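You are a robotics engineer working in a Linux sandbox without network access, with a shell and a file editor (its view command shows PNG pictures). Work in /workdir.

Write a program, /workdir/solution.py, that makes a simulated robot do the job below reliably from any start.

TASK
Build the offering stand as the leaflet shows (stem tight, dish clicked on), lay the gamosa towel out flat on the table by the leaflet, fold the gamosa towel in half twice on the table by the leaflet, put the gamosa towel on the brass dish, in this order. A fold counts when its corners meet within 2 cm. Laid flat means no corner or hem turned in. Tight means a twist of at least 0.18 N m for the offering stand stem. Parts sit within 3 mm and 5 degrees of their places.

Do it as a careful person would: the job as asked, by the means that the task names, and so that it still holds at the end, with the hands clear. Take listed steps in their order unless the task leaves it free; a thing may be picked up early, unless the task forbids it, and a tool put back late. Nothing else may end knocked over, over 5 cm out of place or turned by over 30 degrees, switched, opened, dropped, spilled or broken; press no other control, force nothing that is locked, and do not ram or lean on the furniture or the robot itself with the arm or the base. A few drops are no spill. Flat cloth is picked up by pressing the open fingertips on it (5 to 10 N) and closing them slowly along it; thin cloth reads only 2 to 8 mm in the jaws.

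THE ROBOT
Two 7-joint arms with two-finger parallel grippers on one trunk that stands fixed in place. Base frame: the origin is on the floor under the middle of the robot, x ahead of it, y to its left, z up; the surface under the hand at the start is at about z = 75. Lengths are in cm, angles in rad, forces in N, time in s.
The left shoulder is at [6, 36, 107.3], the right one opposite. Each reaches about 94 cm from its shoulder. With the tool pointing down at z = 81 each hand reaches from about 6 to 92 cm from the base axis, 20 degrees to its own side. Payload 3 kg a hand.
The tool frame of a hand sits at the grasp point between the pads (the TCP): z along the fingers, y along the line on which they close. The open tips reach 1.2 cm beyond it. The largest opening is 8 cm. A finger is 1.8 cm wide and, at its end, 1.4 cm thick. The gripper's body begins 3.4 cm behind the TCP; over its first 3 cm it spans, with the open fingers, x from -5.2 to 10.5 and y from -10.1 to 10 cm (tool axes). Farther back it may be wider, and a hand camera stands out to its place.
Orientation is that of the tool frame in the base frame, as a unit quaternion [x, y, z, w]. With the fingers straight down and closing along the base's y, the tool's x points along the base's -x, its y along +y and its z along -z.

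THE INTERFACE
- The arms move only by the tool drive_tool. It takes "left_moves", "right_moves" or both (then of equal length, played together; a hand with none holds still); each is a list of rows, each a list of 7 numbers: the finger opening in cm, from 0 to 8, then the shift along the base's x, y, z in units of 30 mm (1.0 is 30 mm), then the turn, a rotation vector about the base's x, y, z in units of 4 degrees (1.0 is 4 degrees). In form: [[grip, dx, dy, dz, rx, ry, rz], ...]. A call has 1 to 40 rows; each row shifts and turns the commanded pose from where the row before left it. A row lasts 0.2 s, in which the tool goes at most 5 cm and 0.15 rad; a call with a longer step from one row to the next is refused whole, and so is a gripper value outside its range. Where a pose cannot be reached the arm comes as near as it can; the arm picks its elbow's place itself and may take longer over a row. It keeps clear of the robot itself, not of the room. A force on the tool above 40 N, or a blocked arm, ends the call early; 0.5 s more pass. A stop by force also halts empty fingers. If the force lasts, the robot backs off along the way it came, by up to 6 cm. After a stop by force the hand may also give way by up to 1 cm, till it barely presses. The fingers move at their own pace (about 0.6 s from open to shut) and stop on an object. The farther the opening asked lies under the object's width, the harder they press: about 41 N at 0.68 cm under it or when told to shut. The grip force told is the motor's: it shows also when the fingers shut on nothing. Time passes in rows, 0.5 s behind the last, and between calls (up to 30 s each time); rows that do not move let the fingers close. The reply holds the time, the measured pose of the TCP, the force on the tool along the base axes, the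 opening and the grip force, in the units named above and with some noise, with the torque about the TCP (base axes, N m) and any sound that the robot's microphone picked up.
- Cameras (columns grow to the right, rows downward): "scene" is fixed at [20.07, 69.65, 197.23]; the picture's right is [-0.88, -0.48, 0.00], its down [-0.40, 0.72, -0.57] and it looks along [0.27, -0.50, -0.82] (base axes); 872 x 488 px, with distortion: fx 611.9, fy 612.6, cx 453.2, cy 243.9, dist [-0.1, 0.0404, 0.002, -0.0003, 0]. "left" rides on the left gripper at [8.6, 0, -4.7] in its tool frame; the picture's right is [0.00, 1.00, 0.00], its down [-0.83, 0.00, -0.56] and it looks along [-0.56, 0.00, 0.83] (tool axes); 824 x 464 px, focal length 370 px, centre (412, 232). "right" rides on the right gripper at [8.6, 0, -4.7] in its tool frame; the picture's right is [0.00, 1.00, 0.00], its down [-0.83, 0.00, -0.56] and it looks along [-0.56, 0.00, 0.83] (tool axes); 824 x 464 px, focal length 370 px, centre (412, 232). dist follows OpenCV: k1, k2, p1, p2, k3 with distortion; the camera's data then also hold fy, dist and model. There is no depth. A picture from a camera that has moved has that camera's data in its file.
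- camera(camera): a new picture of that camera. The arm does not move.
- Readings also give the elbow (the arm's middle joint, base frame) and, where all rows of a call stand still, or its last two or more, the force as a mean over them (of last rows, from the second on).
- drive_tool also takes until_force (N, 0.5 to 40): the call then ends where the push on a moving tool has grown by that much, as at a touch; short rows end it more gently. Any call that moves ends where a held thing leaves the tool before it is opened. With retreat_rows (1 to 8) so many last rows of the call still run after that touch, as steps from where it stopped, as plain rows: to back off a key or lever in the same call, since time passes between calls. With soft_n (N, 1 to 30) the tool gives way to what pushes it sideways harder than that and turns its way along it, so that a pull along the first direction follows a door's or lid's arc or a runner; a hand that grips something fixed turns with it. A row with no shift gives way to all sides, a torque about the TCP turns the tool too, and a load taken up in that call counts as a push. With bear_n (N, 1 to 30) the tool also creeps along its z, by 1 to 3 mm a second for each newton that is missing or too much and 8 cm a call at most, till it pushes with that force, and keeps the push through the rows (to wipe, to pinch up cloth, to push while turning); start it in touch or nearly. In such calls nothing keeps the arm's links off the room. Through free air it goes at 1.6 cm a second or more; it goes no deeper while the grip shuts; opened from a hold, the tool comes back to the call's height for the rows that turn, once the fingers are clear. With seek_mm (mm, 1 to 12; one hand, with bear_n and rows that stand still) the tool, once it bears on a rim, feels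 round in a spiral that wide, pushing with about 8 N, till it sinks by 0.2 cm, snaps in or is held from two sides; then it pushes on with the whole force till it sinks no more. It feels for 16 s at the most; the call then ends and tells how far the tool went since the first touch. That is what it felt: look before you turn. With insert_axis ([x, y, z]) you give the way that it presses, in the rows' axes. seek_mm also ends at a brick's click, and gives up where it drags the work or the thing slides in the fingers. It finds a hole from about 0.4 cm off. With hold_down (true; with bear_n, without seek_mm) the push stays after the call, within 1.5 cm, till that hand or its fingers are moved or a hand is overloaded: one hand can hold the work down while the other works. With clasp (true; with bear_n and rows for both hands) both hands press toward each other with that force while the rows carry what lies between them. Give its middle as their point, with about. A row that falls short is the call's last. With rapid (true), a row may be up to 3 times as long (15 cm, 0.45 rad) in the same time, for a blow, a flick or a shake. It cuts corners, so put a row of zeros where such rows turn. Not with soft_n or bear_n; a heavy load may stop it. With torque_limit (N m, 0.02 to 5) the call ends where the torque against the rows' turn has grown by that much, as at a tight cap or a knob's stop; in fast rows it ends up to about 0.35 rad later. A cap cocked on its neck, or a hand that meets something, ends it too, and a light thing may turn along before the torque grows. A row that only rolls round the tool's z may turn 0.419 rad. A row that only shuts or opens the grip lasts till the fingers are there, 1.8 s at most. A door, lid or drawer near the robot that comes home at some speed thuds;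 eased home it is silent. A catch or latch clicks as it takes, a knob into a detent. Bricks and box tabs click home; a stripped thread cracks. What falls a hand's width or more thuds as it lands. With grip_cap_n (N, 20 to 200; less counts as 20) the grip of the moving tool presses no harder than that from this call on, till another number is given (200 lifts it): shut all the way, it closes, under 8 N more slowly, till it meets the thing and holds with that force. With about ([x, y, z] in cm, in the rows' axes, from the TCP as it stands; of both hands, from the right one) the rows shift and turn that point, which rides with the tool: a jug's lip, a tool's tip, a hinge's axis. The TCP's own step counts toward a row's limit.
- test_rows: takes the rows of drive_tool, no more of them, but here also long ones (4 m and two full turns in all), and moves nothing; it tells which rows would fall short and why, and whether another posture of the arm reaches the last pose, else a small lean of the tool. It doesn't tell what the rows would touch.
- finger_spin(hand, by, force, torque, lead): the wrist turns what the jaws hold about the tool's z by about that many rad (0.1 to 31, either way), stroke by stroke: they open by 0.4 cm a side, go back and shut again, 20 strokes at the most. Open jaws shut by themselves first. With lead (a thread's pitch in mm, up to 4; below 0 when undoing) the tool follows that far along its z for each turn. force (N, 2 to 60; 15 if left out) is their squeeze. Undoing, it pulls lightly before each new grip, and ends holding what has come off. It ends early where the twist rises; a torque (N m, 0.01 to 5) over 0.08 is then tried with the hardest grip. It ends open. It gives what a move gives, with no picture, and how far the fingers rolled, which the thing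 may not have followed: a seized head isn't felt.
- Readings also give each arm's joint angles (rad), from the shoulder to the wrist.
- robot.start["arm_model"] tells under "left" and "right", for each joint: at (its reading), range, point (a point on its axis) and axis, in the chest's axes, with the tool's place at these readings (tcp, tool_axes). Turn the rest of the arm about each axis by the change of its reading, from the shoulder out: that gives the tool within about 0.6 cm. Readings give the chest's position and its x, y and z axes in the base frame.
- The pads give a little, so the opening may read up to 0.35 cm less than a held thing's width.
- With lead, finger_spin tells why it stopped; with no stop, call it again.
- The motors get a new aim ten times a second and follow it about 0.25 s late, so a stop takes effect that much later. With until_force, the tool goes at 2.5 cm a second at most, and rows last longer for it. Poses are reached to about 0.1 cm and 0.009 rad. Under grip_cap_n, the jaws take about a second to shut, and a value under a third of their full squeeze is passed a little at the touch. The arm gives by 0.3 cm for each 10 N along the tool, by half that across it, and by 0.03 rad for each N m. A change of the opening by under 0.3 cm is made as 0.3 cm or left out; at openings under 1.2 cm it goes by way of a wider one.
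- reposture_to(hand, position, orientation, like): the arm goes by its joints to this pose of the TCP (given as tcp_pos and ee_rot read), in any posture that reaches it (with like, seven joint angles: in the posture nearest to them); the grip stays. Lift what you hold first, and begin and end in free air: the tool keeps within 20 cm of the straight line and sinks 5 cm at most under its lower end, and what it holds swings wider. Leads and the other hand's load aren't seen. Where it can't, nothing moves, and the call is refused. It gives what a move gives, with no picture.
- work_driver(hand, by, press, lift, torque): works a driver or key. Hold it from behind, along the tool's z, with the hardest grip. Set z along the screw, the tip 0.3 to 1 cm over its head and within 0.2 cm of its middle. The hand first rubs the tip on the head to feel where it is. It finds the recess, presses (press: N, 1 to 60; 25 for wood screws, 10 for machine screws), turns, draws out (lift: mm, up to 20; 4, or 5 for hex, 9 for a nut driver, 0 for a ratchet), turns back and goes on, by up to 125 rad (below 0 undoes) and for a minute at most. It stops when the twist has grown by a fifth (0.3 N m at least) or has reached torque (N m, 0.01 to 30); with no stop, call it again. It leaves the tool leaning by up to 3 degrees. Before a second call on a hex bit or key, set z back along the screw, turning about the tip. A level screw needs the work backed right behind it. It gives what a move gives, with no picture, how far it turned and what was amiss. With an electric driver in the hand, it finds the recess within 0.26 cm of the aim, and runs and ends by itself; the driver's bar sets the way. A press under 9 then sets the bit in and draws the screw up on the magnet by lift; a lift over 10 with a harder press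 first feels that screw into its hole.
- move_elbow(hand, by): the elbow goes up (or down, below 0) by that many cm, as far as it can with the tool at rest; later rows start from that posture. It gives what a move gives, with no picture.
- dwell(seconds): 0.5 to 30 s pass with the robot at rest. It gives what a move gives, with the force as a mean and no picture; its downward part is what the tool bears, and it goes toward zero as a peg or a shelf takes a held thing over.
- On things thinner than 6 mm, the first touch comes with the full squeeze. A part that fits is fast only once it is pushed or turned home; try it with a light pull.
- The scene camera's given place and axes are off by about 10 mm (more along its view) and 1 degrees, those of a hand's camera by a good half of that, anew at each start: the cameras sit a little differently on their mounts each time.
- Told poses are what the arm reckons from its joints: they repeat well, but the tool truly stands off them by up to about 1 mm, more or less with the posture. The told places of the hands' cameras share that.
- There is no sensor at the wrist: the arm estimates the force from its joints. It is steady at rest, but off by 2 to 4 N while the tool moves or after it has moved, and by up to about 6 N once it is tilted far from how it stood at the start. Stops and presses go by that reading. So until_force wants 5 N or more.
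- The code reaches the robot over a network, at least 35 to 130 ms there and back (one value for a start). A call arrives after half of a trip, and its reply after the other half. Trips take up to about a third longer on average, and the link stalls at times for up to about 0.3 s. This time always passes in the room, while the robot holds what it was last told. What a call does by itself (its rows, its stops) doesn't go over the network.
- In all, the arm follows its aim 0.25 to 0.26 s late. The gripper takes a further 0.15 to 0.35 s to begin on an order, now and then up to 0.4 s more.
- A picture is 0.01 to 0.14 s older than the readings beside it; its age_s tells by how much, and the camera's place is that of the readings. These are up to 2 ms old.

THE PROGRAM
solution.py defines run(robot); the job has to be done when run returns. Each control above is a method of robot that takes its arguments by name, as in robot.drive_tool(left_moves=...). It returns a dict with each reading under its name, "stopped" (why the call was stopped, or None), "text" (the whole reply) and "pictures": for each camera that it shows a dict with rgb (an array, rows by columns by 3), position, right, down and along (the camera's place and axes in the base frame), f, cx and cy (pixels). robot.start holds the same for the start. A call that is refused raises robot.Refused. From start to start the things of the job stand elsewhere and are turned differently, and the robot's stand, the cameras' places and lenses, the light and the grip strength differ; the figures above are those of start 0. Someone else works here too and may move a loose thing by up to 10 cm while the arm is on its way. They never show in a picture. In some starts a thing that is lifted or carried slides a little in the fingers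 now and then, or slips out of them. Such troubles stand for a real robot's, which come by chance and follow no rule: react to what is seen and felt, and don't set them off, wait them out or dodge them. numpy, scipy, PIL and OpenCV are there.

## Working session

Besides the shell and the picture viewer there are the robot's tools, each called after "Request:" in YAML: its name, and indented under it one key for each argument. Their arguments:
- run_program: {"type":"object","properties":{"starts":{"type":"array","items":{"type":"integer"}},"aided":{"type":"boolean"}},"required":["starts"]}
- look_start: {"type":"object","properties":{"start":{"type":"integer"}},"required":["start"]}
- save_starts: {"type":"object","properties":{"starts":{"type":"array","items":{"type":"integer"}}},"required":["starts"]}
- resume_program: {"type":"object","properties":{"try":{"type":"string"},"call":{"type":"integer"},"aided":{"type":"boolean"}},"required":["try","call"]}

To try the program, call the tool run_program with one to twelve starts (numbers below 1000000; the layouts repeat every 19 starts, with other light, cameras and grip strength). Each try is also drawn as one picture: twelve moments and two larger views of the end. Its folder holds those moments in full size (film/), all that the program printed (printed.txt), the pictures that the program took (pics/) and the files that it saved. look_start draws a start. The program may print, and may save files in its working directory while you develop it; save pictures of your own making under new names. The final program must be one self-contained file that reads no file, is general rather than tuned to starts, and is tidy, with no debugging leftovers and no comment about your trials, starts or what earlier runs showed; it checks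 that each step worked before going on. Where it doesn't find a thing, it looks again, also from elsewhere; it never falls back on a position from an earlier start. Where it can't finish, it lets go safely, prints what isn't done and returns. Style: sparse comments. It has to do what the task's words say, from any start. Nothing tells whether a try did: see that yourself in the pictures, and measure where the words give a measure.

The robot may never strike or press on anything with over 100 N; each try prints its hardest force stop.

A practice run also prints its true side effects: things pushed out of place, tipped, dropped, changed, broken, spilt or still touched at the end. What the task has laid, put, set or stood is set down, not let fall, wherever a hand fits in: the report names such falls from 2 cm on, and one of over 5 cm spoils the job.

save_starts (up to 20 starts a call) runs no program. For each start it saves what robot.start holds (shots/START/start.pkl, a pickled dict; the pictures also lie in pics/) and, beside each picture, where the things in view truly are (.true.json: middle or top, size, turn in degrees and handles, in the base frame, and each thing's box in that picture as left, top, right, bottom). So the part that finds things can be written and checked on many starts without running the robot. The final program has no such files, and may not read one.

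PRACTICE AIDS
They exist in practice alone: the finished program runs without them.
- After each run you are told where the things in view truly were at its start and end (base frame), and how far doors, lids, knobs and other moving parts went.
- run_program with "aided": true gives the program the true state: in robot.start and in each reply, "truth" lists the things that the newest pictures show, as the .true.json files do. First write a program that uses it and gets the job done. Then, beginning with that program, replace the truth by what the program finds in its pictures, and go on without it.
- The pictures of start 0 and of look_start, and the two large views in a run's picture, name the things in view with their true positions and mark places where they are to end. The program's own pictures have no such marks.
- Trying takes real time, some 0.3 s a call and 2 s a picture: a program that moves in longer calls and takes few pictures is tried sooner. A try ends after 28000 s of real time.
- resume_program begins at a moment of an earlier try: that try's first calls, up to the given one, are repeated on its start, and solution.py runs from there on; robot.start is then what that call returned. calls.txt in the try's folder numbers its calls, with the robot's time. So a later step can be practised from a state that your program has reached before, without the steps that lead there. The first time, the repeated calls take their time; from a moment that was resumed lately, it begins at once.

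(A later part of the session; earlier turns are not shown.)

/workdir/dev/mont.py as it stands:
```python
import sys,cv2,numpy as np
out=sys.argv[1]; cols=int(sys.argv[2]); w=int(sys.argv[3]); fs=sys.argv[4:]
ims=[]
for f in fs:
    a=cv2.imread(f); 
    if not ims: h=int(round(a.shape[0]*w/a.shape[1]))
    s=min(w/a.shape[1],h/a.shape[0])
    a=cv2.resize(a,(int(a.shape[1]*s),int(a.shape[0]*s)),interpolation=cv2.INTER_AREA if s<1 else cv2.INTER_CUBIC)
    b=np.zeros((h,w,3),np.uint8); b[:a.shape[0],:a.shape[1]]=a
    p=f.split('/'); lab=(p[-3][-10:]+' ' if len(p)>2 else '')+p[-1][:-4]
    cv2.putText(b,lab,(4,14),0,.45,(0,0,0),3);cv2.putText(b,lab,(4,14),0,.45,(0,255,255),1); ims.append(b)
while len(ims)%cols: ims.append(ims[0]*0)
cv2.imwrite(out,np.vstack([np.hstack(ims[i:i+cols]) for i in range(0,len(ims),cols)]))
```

```bash
cd /workdir
for r in runs/00[2-9]* runs/01[0-2]*; do echo $r $(ls $r/pics/*right.png | wc -l); done; python3 dev/mont.py tmp/a.png 4 490 $(ls runs/012_start2/pics/*right.png runs/011_start2/pics/*right.png| grep -v 000_ | head -20)
```

```text
runs/002_start2 7
runs/003_start2 3
runs/004_start2 14
runs/005_start2 9
runs/006_start2 7
runs/007_start2 7
runs/008_start2 6
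runs/009_start2 12
runs/010_start2 5
runs/011_start2 8
runs/012_start2 11
```

View /workdir/tmp/a.png

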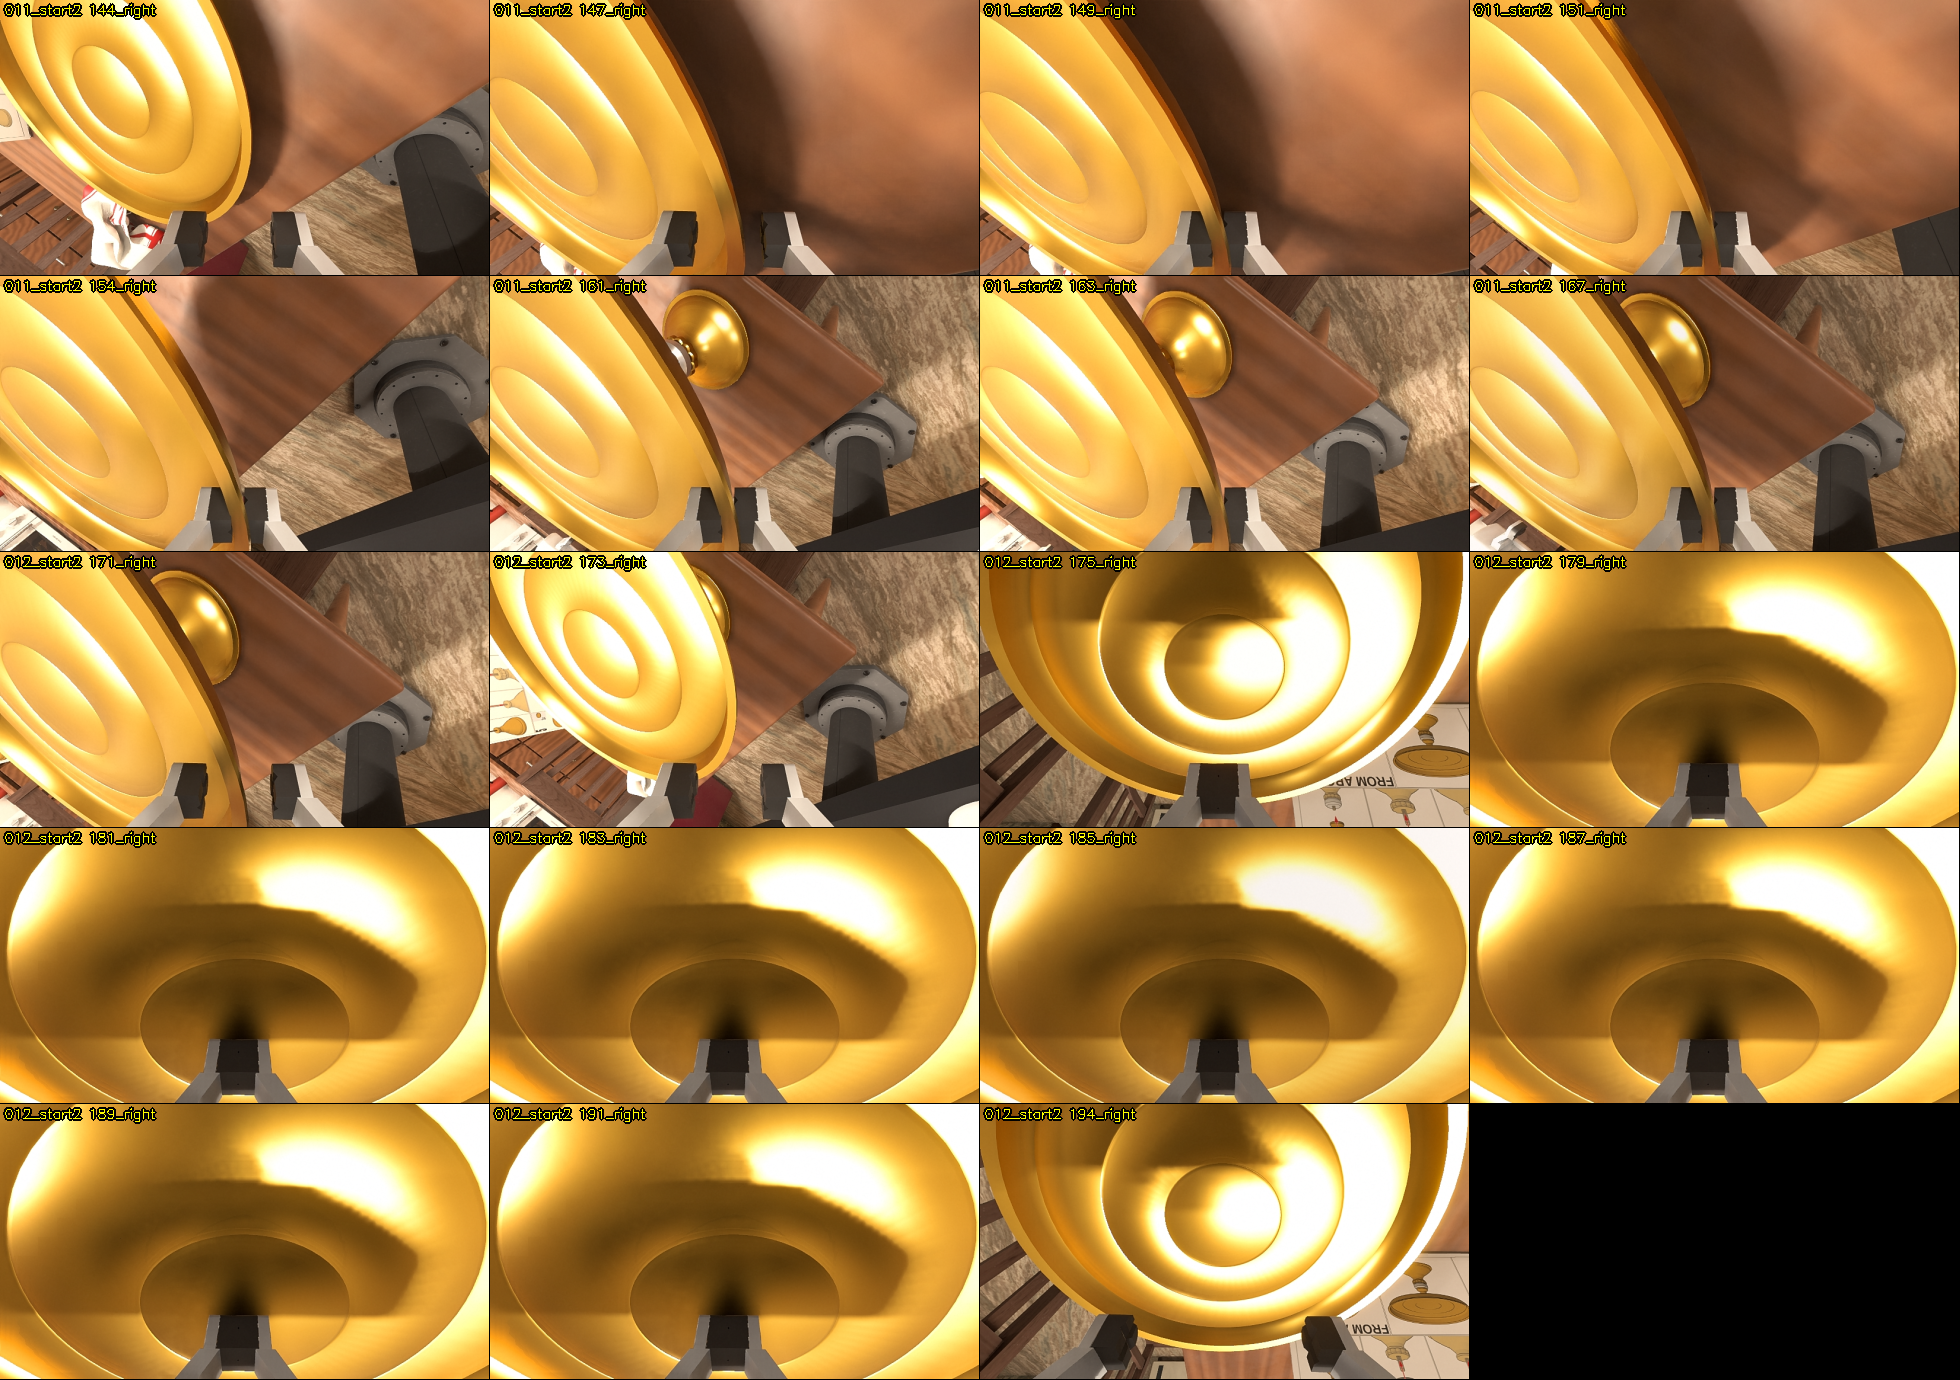

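```bash
cd /workdir; for r in 004 006 009 010 011 012; do echo "== $r"; sed -n '/^def run/,$p' runs/${r}_start2/solution.py; cut -c1-210 runs/${r}_start2/printed.txt | head -34; done
```

```text
== 004
def run(robot):
    g = Rig(robot); g.truth=robot.start
    rad=math.radians; h='right'
    foot=tr(g,'foot'); zs=81.4
    for name,ht,yaw,seat in (('ring',1.2,rad(40),0),('collar',2.0,rad(60),1.2)):
        c=tr(g,name); R=down(yaw)
        g.move(h,[c[0],c[1],90],R,grip=7); g.shot(h)
        g.move(h,[c[0],c[1],76.5],R,step=2); g.move(h,[c[0],c[1],76.5],R)
        hold(g,h,0); g.shot(h)
        g.move(h,[c[0],c[1],90],R); g.shot(h); tr(g,name)
        g.move(h,[foot[0],foot[1],88.5],R); g.move(h,[foot[0],foot[1],88],R); g.shot(h); tr(g,name)
        r=g.move(h,[foot[0],foot[1],80],R,step=0.4,until_force=6); brief(r,h); g.shot(h); tr(g,name)
        hold(g,h,7)
        g.move(h,[foot[0],foot[1],92],R); g.shot(h); tr(g,name); tr(g,'foot')
    s=tr(g,'stem')
    g.move(h,*g.view(h,s,20,0,0),grip=8); g.shot(h); tr(g,'stem')
   T foot [65.0, -30.5, 80.3] -90.0 0 [75.0, 85.7]
   T ring [48.4, -17.5, 75.6] 8.0 0 [75.0, 76.2]
drive_tool {'right_moves': 6} stopped None pics [] dt 2.1
   -> right [48.36, -17.47, 90.03] F [0.3, -0.4, 0.7] gap 6.99 q [0.237, 0.047, 0.173, 2.52, -0.019, 0.576, -0.278]
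camera {'camera': 'right'} stopped None pics ['right'] dt 0.9
drive_tool {'right_moves': 7} stopped None pics [] dt 2.2
   -> right [48.46, -17.44, 76.53] F [1.1, 0.0, 0.4] gap 6.99 q [0.291, 0.429, 0.093, 2.477, -0.162, 0.243, -0.161]
drive_tool {'right_moves': 1} stopped None pics [] dt 0.7
   -> right [48.39, -17.5, 76.43] F [1.6, 0.2, 0.5] gap 6.99 q [0.291, 0.431, 0.091, 2.478, -0.162, 0.237, -0.161]
drive_tool {'right_moves': 1} stopped None pics [] dt 2.4
   # None | {'tcp_pos': [48.37, -17.52, 76.43], 'ee_rot': [-0.339, 0.941, 0.0, 0.002], 'force': [2.4, -0.6, 0.0], 'mean force': [1.98, -0.33, 0.41], 'torque': [0.07, 0.25, 0.08], 'finger_gap': 5.14, 'grip_force
camera {'camera': 'right'} stopped None pics ['right'] dt 1.1
drive_tool {'right_moves': 4} stopped None pics [] dt 2.5
   -> right [48.42, -17.57, 89.99] F [2.2, 1.4, -1.8] gap 5.14 q [0.218, 0.047, 0.19, 2.524, -0.019, 0.571, -0.276]
camera {'camera': 'right'} stopped None pics ['right'] dt 0.8
   T ring [48.5, -17.7, 89.2] 3.0 0 [88.6, 89.8]
drive_tool {'right_moves': 7} stopped None pics [] dt 3.2
   -> right [65.05, -30.46, 88.61] F [1.6, 1.1, 0.0] gap 5.14 q [0.03, 0.387, 0.065, 2.058, -0.028, 0.698, -0.592]
drive_tool {'right_moves': 1} stopped None pics [] dt 1.5
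   -> right [64.95, -30.47, 87.96] F [1.6, 0.3, 0.3] gap 5.14 q [0.031, 0.396, 0.061, 2.063, -0.03, 0.682, -0.583]
camera {'camera': 'right'} stopped None pics ['right'] dt 1.0
   T ring [65.0, -30.6, 87.1] 3.0 0 [86.5, 87.8]
drive_tool {'right_moves': 20, 'until_force': 6} stopped stopped in row 15 (right hand): the force on the tool changed by as much as was asked; the commanded pose now lies on the row's line, as far along as the
   -> right [65.02, -30.44, 82.8] F [2.0, 0.3, 1.1] gap 5.14 q [0.04, 0.503, 0.052, 2.056, -0.051, 0.583, -0.565]
   # stopped in row 15 (right hand): the force on the tool changed by as much as was asked; the commanded pose now lies on the row's line, as far along as the tool got | {'tcp_pos': [65.02, -30.44, 82.8], 'ee_r
camera {'camera': 'right'} stopped None pics ['right'] dt 1.2
   T ring [65.0, -30.6, 82.0] 3.0 0 [81.4, 82.6]
drive_tool {'right_moves': 1} stopped None pics [] dt 1.7
   # None | {'tcp_pos': [65.02, -30.44, 82.8], 'ee_rot': [-0.341, 0.94, -0.002, 0.0], 'force': [1.8, 0.5, 1.4], 'mean force': [1.77, 0.31, 1.38], 'torque': [-0.04, 0.07, 0.12], 'finger_gap': 6.96, 'grip_force':
drive_tool {'right_moves': 3} stopped None pics [] dt 1.3
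   -> right [64.92, -30.55, 92.02] F [1.9, -0.2, -0.4] gap 6.96 q [0.03, 0.321, 0.066, 2.056, -0.035, 0.764, -0.578]
camera {'camera': 'right'} stopped None pics ['right'] dt 0.8
   T ring [65.0, -30.6, 82.0] 3.0 0 [81.4, 82.6]
   T foot [65.0, -30.5, 80.3] -90.0 0 [75.0, 85.7]
== 006
def run(robot):
    g = Rig(robot); g.truth=robot.start
    rad=math.radians; h='right'
    foot=np.array([65,-30.5]); R=g.rot(h); s=g.pos(h)
    g.move(h,[s[0],s[1],93],R,step=1.5); g.move(h,[*foot,93],R,step=2); g.move(h,[*foot,92.5],R); g.shot(h); tr(g,'stem')
    r=g.move(h,[*foot,89.5],R,step=0.2,until_force=6); brief(r,h); g.shot(h); tr(g,'stem')
    r=hold(g,h,0,5,bear_n=8,seek_mm=4);  g.shot(h); tr(g,'stem')
    for i in range(4):
        r=g.call('finger_spin',hand=h,by=20,force=15,torque=0.3,lead=1.25); brief(r,h); g.shot(h); tr(g,'stem'); tr(g,'foot')
drive_tool {'right_moves': 8} stopped stopped in row 4 (right hand): the held thing left the tool; the commanded pose is now the measured one pics [] dt 1.4
   -> right [48.14, -24.17, 86.45] F [2.1, 0.9, 0.8] gap 3.89 q [-1.84, -0.159, 2.159, 2.597, 0.283, 0.476, 0.421]
   -> right [65.01, -30.43, 92.94] F [0.2, 2.2, 0.9] gap 0.0 q [-2.225, -0.466, 2.272, 2.025, 0.466, 0.862, 0.133]
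   -> right [65.02, -30.54, 92.47] F [1.0, 1.8, 1.8] gap 0.0 q [-2.231, -0.475, 2.276, 2.028, 0.478, 0.85, 0.124]
   T stem [48.2, -24.6, 78.3] -122.0 0 [75.0, 81.6]
   -> right [65.03, -30.51, 89.54] F [0.7, 0.8, 1.0] gap 0.0 q [-2.265, -0.531, 2.32, 2.03, 0.546, 0.812, 0.07]
   # None | {'tcp_pos': [65.03, -30.51, 89.54], 'ee_rot': [0.169, 0.986, 0.003, -0.001], 'force': [0.7, 0.8, 1.0], 'torque': [-0.13, 0.06, 0.17], 'finger_gap': 0.0, 'grip_force': 32.4} {'clock': 71.2}
   T stem [48.2, -24.6, 78.3] -122.0 0 [75.0, 81.6]
drive_tool {'right_moves': 5, 'bear_n': 8, 'seek_mm': 4} stopped stopped in row 5 (right hand): the force on the tool passed its limit at 40 N (the readings are from after the stop); the commanded pose is now t
   # stopped in row 5 (right hand): the force on the tool passed its limit at 40 N (the readings are from after the stop); the commanded pose is now the measured one | {'tcp_pos': [65.19, -30.09, 86.95], 'ee_ro
   T stem [48.2, -24.6, 78.3] -122.0 0 [75.0, 81.6]
finger_spin {'hand': 'right', 'by': 20, 'force': 15, 'torque': 0.3, 'lead': 1.25} stopped the jaws are shut, and hold nothing pics [] dt 2.5
   # the jaws are shut, and hold nothing | {'tcp_pos': [65.19, -30.08, 86.95], 'ee_rot': [0.169, 0.986, 0.003, -0.002], 'force': [0.7, 0.2, 1.2], 'mean force': [0.88, 0.2, 1.1], 'torque': [-0.04, 0.07, 0.03], '
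   T stem [48.2, -24.6, 78.3] -122.0 0 [75.0, 81.6]
   T foot [65.0, -30.2, 80.3] -90.0 0 [75.0, 85.7]
finger_spin {'hand': 'right', 'by': 20, 'force': 15, 'torque': 0.3, 'lead': 1.25} stopped the jaws are shut, and hold nothing pics [] dt 1.7
   # the jaws are shut, and hold nothing | {'tcp_pos': [65.19, -30.08, 86.96], 'ee_rot': [0.169, 0.986, 0.003, -0.001], 'force': [1.0, 0.1, 1.0], 'mean force': [0.87, 0.19, 1.12], 'torque': [-0.03, 0.09, 0.02],
   T stem [48.2, -24.6, 78.3] -122.0 0 [75.0, 81.6]
   T foot [65.0, -30.2, 80.3] -90.0 0 [75.0, 85.7]
finger_spin {'hand': 'right', 'by': 20, 'force': 15, 'torque': 0.3, 'lead': 1.25} stopped the jaws are shut, and hold nothing pics [] dt 2.0
   # the jaws are shut, and hold nothing | {'tcp_pos': [65.19, -30.08, 86.95], 'ee_rot': [0.169, 0.986, 0.003, -0.001], 'force': [1.0, 0.3, 1.2], 'mean force': [0.88, 0.17, 1.12], 'torque': [-0.03, 0.09, 0.02],
   T stem [48.2, -24.6, 78.3] -122.0 0 [75.0, 81.6]
   T foot [65.0, -30.2, 80.3] -90.0 0 [75.0, 85.7]
finger_spin {'hand': 'right', 'by': 20, 'force': 15, 'torque': 0.3, 'lead': 1.25} stopped the jaws are shut, and hold nothing pics [] dt 1.8
   # the jaws are shut, and hold nothing | {'tcp_pos': [65.19, -30.08, 86.95], 'ee_rot': [0.169, 0.986, 0.003, -0.002], 'force': [0.9, 0.1, 1.0], 'mean force': [0.94, 0.15, 1.08], 'torque': [-0.02, 0.09, 0.02],
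   T stem [48.2, -24.6, 78.3] -122.0 0 [75.0, 81.6]
   T foot [65.0, -30.2, 80.3] -90.0 0 [75.0, 85.7]
== 009
def run(robot):
    g = Rig(robot); g.truth=robot.start
    rad=math.radians; h='right'
    def turn(a,grip,step=0.4,**kw):
        n=math.ceil(abs(a)/step); g.grip[h]=grip
        r=g.call('drive_tool',right_moves=[[grip,0,0,0,0,0,-math.degrees(a)/n/4]]*n,**kw); brief(r,h); return r
    key="right joints allow a turn about the tool's z of"
    for k in range(8):
        hold(g,h,6.6)
        lim=g.last[key]; q7=g.last['right_joint angles'][6]; print(lim,q7)
        turn(-3.2-q7,6.6)
        g.shot(h); s=tr(g,'stem'); tr(g,'foot'); 
        R=g.rot(h); R=down(math.atan2(-R[0,1],R[1,1]))
        g.move(h,[s[0],s[1],s[2]+2.8],R)
        hold(g,h,0)
        r=turn(4.8,0,step=0.3,bear_n=20,torque_limit=0.35)
        g.shot(h); s=tr(g,'stem'); tr(g,'foot')
        if r['stopped']: break
    r=g.call('dwell',seconds=1); brief(r,h)
    hold(g,h,6.6); r=g.call('dwell',seconds=1); brief(r,h)
   #  | [64.99, -30.4, 91.21] [1.5, 0.1, 1.7] [-0.11, 0.11, 0.05] 6.59 0.1 {'clock': 75.5}
[2.269, -3.84] 0.086
   #  | [65.05, -30.5, 90.98] [0.9, 0.0, 1.9] [0.07, 0.08, -0.02] 6.59 0.1 {'clock': 77.9}
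   T stem [65.0, -30.6, 88.5] -123.0 0 [85.2, 91.8]
   T foot [65.0, -30.6, 80.3] -90.0 0 [75.0, 85.7]
   ->  right [65.0, -30.6, 91.28] F [0.9, 0.1, 0.5] gap 6.59 q [-2.342, -0.45, 2.402, 2.037, 0.414, 0.808, -3.128]
   #  | [65.01, -30.55, 91.29] [1.4, 0.7, 0.9] [-0.07, 0.14, -0.16] 5.33 42.3 {'clock': 80.5}
   #  | [64.96, -30.55, 91.06] [-3.8, 1.3, 21.0] [-0.04, 0.27, -0.06] 5.33 42.0 {'clock': 87.3}
   T stem [65.0, -30.7, 88.4] -38.0 0 [85.1, 91.7]
   T foot [65.0, -30.7, 80.3] -90.0 0 [75.0, 85.7]
   #  | [64.95, -30.56, 91.06] [0.6, 0.5, 1.0] [-0.08, 0.11, -0.02] 6.62 0.0 {'clock': 89.0}
[0.873, -5.411] 1.281
   #  | [64.95, -30.54, 90.23] [1.5, 1.0, 1.0] [-0.04, 0.22, -0.04] 6.62 0.0 {'clock': 92.1}
   T stem [65.0, -30.7, 88.4] -38.0 0 [85.1, 91.7]
   T foot [65.0, -30.7, 80.3] -90.0 0 [75.0, 85.7]
   ->  right [64.99, -30.69, 91.15] F [1.8, 0.3, -0.5] gap 6.62 q [-2.257, -0.49, 2.307, 2.037, 0.499, 0.822, -2.868]
   #  | [65.0, -30.67, 91.15] [0.3, 3.7, -0.2] [-0.07, 0.26, 0.06] 5.29 41.9 {'clock': 94.8}
   #  | [65.03, -30.6, 90.94] [-0.2, 5.7, 17.5] [-0.16, 0.33, 0.06] 5.29 41.2 {'clock': 98.8}
   T stem [65.0, -30.8, 88.3] 46.0 0 [85.0, 91.6]
   T foot [65.0, -30.8, 80.3] -90.0 0 [75.0, 85.7]
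   #  | [65.03, -30.6, 90.94] [2.1, 1.6, 0.1] [-0.16, 0.14, 0.1] 6.59 0.1 {'clock': 100.4}
[0.524, -5.76] 1.581
   #  | [65.0, -30.81, 90.15] [0.3, 0.3, 0.1] [-0.13, -0.01, 0.04] 6.59 0.1 {'clock': 103.5}
   T stem [65.0, -30.8, 88.3] 46.0 0 [85.0, 91.6]
   T foot [65.0, -30.8, 80.3] -90.0 0 [75.0, 85.7]
   ->  right [64.99, -30.74, 91.06] F [1.9, 1.0, -0.6] gap 6.59 q [-2.244, -0.501, 2.292, 2.035, 0.515, 0.827, -2.859]
   #  | [65.0, -30.68, 91.07] [0.8, 3.5, -0.6] [-0.09, 0.08, 0.01] 5.25 41.9 {'clock': 106.0}
   #  | [64.96, -30.71, 90.85] [-5.7, 3.4, 20.4] [-0.06, 0.21, 0.08] 5.25 41.6 {'clock': 110.0}
   T stem [65.0, -30.9, 88.1] 132.0 0 [84.8, 91.5]
   T foot [65.0, -30.9, 80.3] -90.0 0 [75.0, 85.7]
   #  | [64.95, -30.71, 90.85] [1.2, 0.0, 1.1] [-0.09, 0.04, 0.11] 6.59 0.1 {'clock': 112.0}
[0.524, -5.76] 1.599
   #  | [65.01, -30.67, 89.99] [1.7, 0.7, 0.1] [-0.04, 0.21, 0.05] 6.59 0.1 {'clock': 115.0}
   T stem [65.0, -30.9, 88.2] 132.0 0 [84.9, 91.5]
== 010
def run(robot):
    g = Rig(robot); g.truth=robot.start
    rad=math.radians; h='right'
    g.move(h,[65,-31,102],None,grip=4)
    r=g.call('reposture_to',hand=h,position=[52,-15,102],orientation=[0,1,0,0],like=[0.1,0,0.1,2,0,1.1,0.1]); brief(r,h); print(r['right_joint angles'])
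    c=np.array([64,-4.]); u=np.array([-1,-0.3]); u/=np.linalg.norm(u)
    R=down(math.atan2(u[1],u[0])+math.pi/2)
    p=c+u*15.2
    g.move(h,[*p,86],R); g.shot(h); g.move(h,[*p,80],R); 
    r=g.move(h,[*p,76],R,step=0.3,until_force=6); g.shot(h)
    g.move(h,g.pos(h)+[0,0,0.3],R); hold(g,h,0); g.shot(h); tr(g,'dish')
    r=g.move(h,g.pos(h)+[0,0,3],R,step=0.5); g.shot(h); tr(g,'dish'); brief(r,h)
    r=g.move(h,g.pos(h)+[-3,0,15],R,step=1.5); g.shot(h); tr(g,'dish'); brief(g.call('dwell',seconds=1),h)
    d=tr(g,'dish')
    g.move('left',[55,32,100],down(rad(-90)))
    g.move('left',*g.view('left',[d[0],d[1],92],42,rad(-95),rad(90))); g.shot('left'); g.shot('scene'); tr(g,'dish')
   ->  right [64.95, -31.03, 102.02] F [1.1, 2.6, 0.0] gap 4.03 q [-1.878, -0.583, 1.796, 1.943, 0.642, 1.138, -1.386]
   #  | [52.04, -15.01, 102.01] [1.2, 0.8, 1.2] [-0.12, 0.03, 0.16] 4.03 0.1 {'clock': 152.7}
[0.007, -0.068, 0.417, 2.283, 0.035, 0.925, 0.4]
   ->  right [49.35, -8.45, 85.94] F [0.8, 1.3, -0.3] gap 4.03 q [0.202, 0.279, 0.349, 2.347, -0.195, 0.541, 1.988]
   ->  right [49.47, -8.27, 80.01] F [1.6, 1.2, 2.2] gap 4.03 q [0.361, 0.422, 0.182, 2.328, -0.182, 0.4, 1.976]
   -> stopped in row 10 (right hand): the force on the tool changed by as mu right [49.47, -8.41, 77.78] F [0.0, -0.4, 3.6] gap 4.0 q [0.597, 0.471, -0.026, 2.321, 0.038, 0.344, 1.817]
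   ->  right [49.48, -8.39, 77.97] F [1.8, 0.4, 0.2] gap 4.03 q [0.593, 0.468, -0.024, 2.316, 0.038, 0.361, 1.815]
   #  | [49.51, -8.38, 78.15] [-1.7, -1.2, 3.0] [0.22, -0.58, -0.08] 1.15 42.0 {'clock': 161.4}
   T dish [64.2, -3.9, 76.8] -90.0 1 [74.9, 78.7]
   ->  right [49.46, -8.36, 81.03] F [0.0, 0.4, -0.5] gap 0.93 q [0.604, 0.386, -0.033, 2.337, 0.031, 0.419, 1.822]
   T dish [63.9, -4.0, 77.6] -90.0 8 [73.1, 82.1]
   #  | [49.46, -8.36, 81.03] [0.0, 0.4, -0.5] [0.28, -0.72, -0.05] 0.93 41.6 {'clock': 163.2}
   ->  right [46.5, -8.39, 95.95] F [0.4, 1.3, -3.4] gap 0.63 q [0.618, 0.003, -0.023, 2.37, 0.014, 0.805, 1.866]
   T dish [59.3, -4.4, 87.9] -88.0 26 [77.7, 98.2]
   #  | [46.4, -8.41, 95.92] [0.3, 0.0, -4.0] [-0.34, 0.57, 0.06] 0.63 41.7 {'clock': 167.9}
   T dish [59.4, -4.4, 88.1] -88.0 25 [78.0, 98.1]
   ->  left [55.04, 31.93, 99.93] F [-0.7, -0.6, -0.6] gap 7.99 q [0.031, -0.073, 0.049, 2.354, 0.009, 0.86, -1.494]
   ->  left [62.37, 28.77, 96.64] F [-0.4, -0.6, -1.7] gap 7.99 q [-0.145, 0.342, 0.014, 2.004, 0.984, 1.295, -2.339]
   T dish [59.4, -4.4, 88.1] -88.0 25 [78.0, 98.1]
== 011
def run(robot):
    g = Rig(robot); g.truth=robot.start
    rad=math.radians; h='right'
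    g.move(h,[65,-31,102],None,grip=3)
    r=g.call('reposture_to',hand=h,position=[52,-15,102],orientation=[0,1,0,0],like=[0.1,0,0.1,2,0,1.1,0.1])
    c=np.array([64,-4.]); u=np.array([-1,-0.6]); u/=np.linalg.norm(u); U=np.array([*u,0])
    R=rv(np.cross([0,0,1],U)*rad(23))@down(math.atan2(u[1],u[0])-math.pi/2+2*math.pi); print(R[:,2])
    p=np.array([*(c+u*15.25),77.95])
    g.move(h,p-R[:,2]*8,R); g.shot(h); g.move(h,p-R[:,2]*2,R); 
    r=g.move(h,p,R,step=0.3,until_force=6); g.shot(h)
    hold(g,h,0); g.shot(h); tr(g,'dish')
    r=g.move(h,g.pos(h)+[0,0,3],R,step=0.5); g.shot(h); tr(g,'dish')
    r=g.move(h,g.pos(h)+[-3,0,19],R,step=1.5); g.shot(h); brief(g.call('dwell',seconds=1),h)
    d=tr(g,'dish')
    g.move('left',[55,32,100],down(rad(-90)))
    g.move('left',*g.view('left',[d[0],d[1],96],40,rad(-95),rad(100))); g.shot('left'); d=tr(g,'dish')
    f=np.array([65.3,-31.2,95.5])
    r=g.move(h,g.pos(h)+[f[0]-d[0],f[1]-d[1],0],R,step=2); g.shot(h); d=tr(g,'dish')
    r=g.move(h,g.pos(h)+f-d,R,step=1); g.shot(h); d=tr(g,'dish')
    g.move('left',*g.view('left',[f[0],f[1],92],36,rad(-85),rad(95))); g.shot('left'); d=tr(g,'dish')
    r=g.move(h,g.pos(h)+[0,0,-6],R,step=0.2,until_force=5); brief(r,h); g.shot(h);  g.shot('left'); d=tr(g,'dish'); tr(g,'stem')
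   ->  right [64.95, -31.03, 102.02] F [1.1, 2.7, 0.0] gap 3.03 q [-1.878, -0.583, 1.796, 1.943, 0.642, 1.138, -1.386]
[ 0.33504918  0.20102951 -0.92050485]
   ->  right [48.21, -13.34, 85.32] F [2.4, 0.2, 1.5] gap 3.03 q [0.295, 0.255, -0.024, 2.536, -1.269, -0.117, -0.553]
   ->  right [50.25, -12.28, 79.74] F [-0.5, 0.1, 1.2] gap 3.03 q [0.148, 0.494, 0.145, 2.244, -2.023, -0.049, 0.188]
   ->  right [50.92, -11.86, 77.94] F [1.5, -0.2, 0.2] gap 3.03 q [0.126, 0.555, 0.178, 2.201, -2.051, -0.014, 0.204]
   #  | [50.95, -11.92, 77.89] [0.6, -0.6, 0.3] [-0.07, 0.3, 0.0] 0.52 41.8 {'clock': 162.2}
   T dish [63.7, -3.3, 76.8] -87.0 1 [74.7, 79.0]
   ->  right [50.92, -11.92, 80.86] F [0.9, -0.7, -3.5] gap 0.52 q [0.229, 0.466, 0.063, 2.255, -1.913, -0.075, 0.089]
   T dish [63.6, -3.1, 79.9] -86.0 2 [77.5, 82.3]
   ->  right [48.08, -11.71, 100.13] F [2.2, 0.4, -5.7] gap 0.52 q [-0.365, -0.333, 0.96, 2.616, 0.67, 0.391, -2.068]
   #  | [48.06, -11.8, 100.13] [1.7, 0.6, -5.2] [-0.5, 0.77, 0.06] 0.52 42.0 {'clock': 170.2}
   T dish [60.8, -3.1, 99.0] -87.0 1 [96.8, 101.2]
   ->  left [55.06, 31.93, 99.98] F [-1.6, -0.4, 0.0] gap 7.99 q [0.031, -0.073, 0.049, 2.353, 0.009, 0.862, -1.501]
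   ->  left [63.62, 28.39, 94.94] F [-0.3, -1.5, -1.9] gap 7.99 q [-0.204, 0.463, 0.042, 1.929, 1.089, 1.405, -2.4]
   T dish [60.8, -3.1, 99.0] -87.0 1 [96.8, 101.2]
   ->  right [52.47, -39.89, 99.93] F [0.8, 0.5, -4.8] gap 0.52 q [-0.496, -0.262, 0.4, 2.623, 0.695, 0.532, -2.765]
   T dish [65.2, -31.2, 98.8] -87.0 1 [96.5, 101.0]
   ->  right [52.55, -39.88, 96.68] F [0.1, -0.1, -3.2] gap 0.52 q [-0.461, -0.175, 0.386, 2.637, 0.764, 0.436, -2.85]
   T dish [65.2, -31.1, 95.6] -86.0 1 [93.4, 97.9]
   ->  left [62.87, -3.76, 94.05] F [-0.1, -0.4, -2.0] gap 7.99 q [0.201, 0.52, 0.318, 1.888, 1.461, 0.721, -2.227]
   T dish [65.2, -31.2, 95.5] -86.0 1 [93.3, 97.8]
   -> stopped in row 21 (right hand): the force on the tool changed by as mu right [52.47, -39.92, 93.0] F [1.7, -1.3, -1.6] gap 0.52 q [-0.424, -0.068, 0.372, 2.639, 0.867, 0.339, -2.948]
   # stopped in row 21 (right hand): the force on the tool changed by as much as was asked; the commanded pose now  | [52.47, -39.92, 93.0] [1.7, -1.3, -1.6] [-0.24, 0.79, 0.12] 0.52 41.8 {'clock': 189.6}
   T dish [65.2, -31.3, 92.1] -87.0 1 [90.0, 94.1]
   T stem [65.2, -31.2, 87.9] -148.0 0 [84.6, 91.2]
== 012
def run(robot):
    g = Rig(robot); g.truth=robot.start
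    rad=math.radians; h='right'
    R=g.rot(h)
    g.move('left',[55,32,105],down(rad(-30)))
    hold(g,h,3); g.shot(h); tr(g,'dish')
    g.move(h,g.pos(h)-R[:,2]*8,R); g.shot(h); d=tr(g,'dish')
    R=down(rad(0))
    g.move(h,[d[0],d[1],102],R,grip=0); g.shot(h); g.move(h,[d[0],d[1],95],R)
    r=g.move(h,[d[0],d[1],91],R,step=0.2,until_force=6); brief(r,h); g.shot(h); d=tr(g,'dish')
    for f in (5,10,15,20,25,30):
        r=hold(g,h,0,5,bear_n=f); g.shot(h); tr(g,'dish')
    g.move(h,[d[0],d[1],104],R,grip=8); g.shot(h); tr(g,'dish'); tr(g,'stem')
    g.move(h,[45,-25,112],R)
    g.move('left',*g.view('left',[60,15,75],45,0,rad(10))); g.shot('left')
   ->  left [55.05, 32.1, 104.96] F [-1.6, 1.4, -0.6] gap 7.99 q [0.056, -0.141, 0.024, 2.29, 0.0, 0.995, -0.445]
   #  | [52.56, -39.92, 92.88] [2.1, 0.9, 0.2] [-0.2, 0.25, 0.02] 3.0 0.1 {'clock': 194.5}
   T dish [65.2, -31.2, 91.9] -87.0 0 [90.1, 93.6]
   ->  right [49.87, -41.58, 100.28] F [2.1, -0.7, -0.3] gap 3.0 q [-0.463, -0.335, 0.311, 2.681, 0.693, 0.581, -2.812]
   T dish [65.2, -31.2, 91.9] -87.0 0 [90.1, 93.6]
   ->  right [65.17, -31.1, 102.1] F [1.6, 0.8, 0.3] gap 0.0 q [-0.721, 0.276, 0.86, 1.957, -0.25, 1.018, 0.255]
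   ->  right [65.27, -31.19, 95.02] F [1.2, 0.8, 1.0] gap 0.0 q [-0.656, 0.389, 0.782, 2.014, -0.356, 0.88, 0.319]
   -> stopped in row 13 (right hand): the force on the tool changed by as mu right [65.2, -31.25, 92.96] F [1.7, 1.0, 1.2] gap 0.0 q [-0.639, 0.417, 0.756, 2.033, -0.386, 0.829, 0.339]
   # stopped in row 13 (right hand): the force on the tool changed by as much as was asked; the commanded pose now  | [65.2, -31.25, 92.96] [1.7, 1.0, 1.2] [-0.2, 0.11, 0.13] 0.0 32.4 {'clock': 204.4}
   T dish [65.3, -31.2, 91.9] -87.0 0 [90.1, 93.6]
   #  | [65.21, -31.25, 92.95] [1.1, 1.0, 5.1] [-0.2, 0.16, 0.13] 0.0 32.6 {'clock': 206.1}
   T dish [65.3, -31.2, 91.9] -87.0 0 [90.1, 93.6]
   #  | [65.23, -31.25, 92.95] [-0.4, 0.4, 10.0] [-0.19, 0.24, 0.13] 0.0 32.0 {'clock': 207.7}
   T dish [65.3, -31.2, 91.9] -87.0 0 [90.1, 93.6]
   #  | [65.25, -31.26, 92.94] [-2.1, 0.0, 13.9] [-0.19, 0.27, 0.14] 0.0 32.1 {'clock': 209.4}
   T dish [65.3, -31.2, 91.8] -87.0 0 [90.1, 93.6]
   #  | [65.27, -31.27, 92.94] [-3.8, -0.6, 20.2] [-0.19, 0.36, 0.14] 0.0 32.1 {'clock': 211.1}
   T dish [65.3, -31.2, 91.8] -87.0 0 [90.1, 93.6]
   #  | [65.21, -31.29, 92.85] [-5.4, -0.8, 25.1] [-0.19, 0.39, 0.1] 0.0 32.5 {'clock': 212.7, 'heard': 'snap'}
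   T dish [65.3, -31.2, 91.7] -87.0 0 [90.0, 93.5]
   #  | [65.22, -31.29, 92.84] [-7.0, -1.0, 29.3] [-0.2, 0.42, 0.11] 0.0 32.1 {'clock': 214.3}
   T dish [65.3, -31.2, 91.7] -87.0 0 [90.0, 93.5]
   ->  right [65.27, -31.17, 102.63] F [1.6, 1.9, 0.1] gap 7.96 q [-0.684, 0.26, 0.815, 1.946, -0.209, 1.026, 0.223]
   T dish [65.3, -31.2, 91.8] -87.0 0 [90.0, 93.5]
   T stem [65.3, -31.2, 87.9] -147.0 0 [84.6, 91.2]
   ->  right [44.99, -25.0, 112.06] F [1.3, 1.2, 1.0] gap 7.96 q [-0.538, -0.637, 0.688, 2.405, 0.403, 1.272, -0.077]
   ->  left [58.05, 14.94, 111.48] F [-2.5, 0.6, 0.9] gap 7.99 q [0.195, 0.288, 0.161, 1.538, 0.096, 1.717, 0.354]
```

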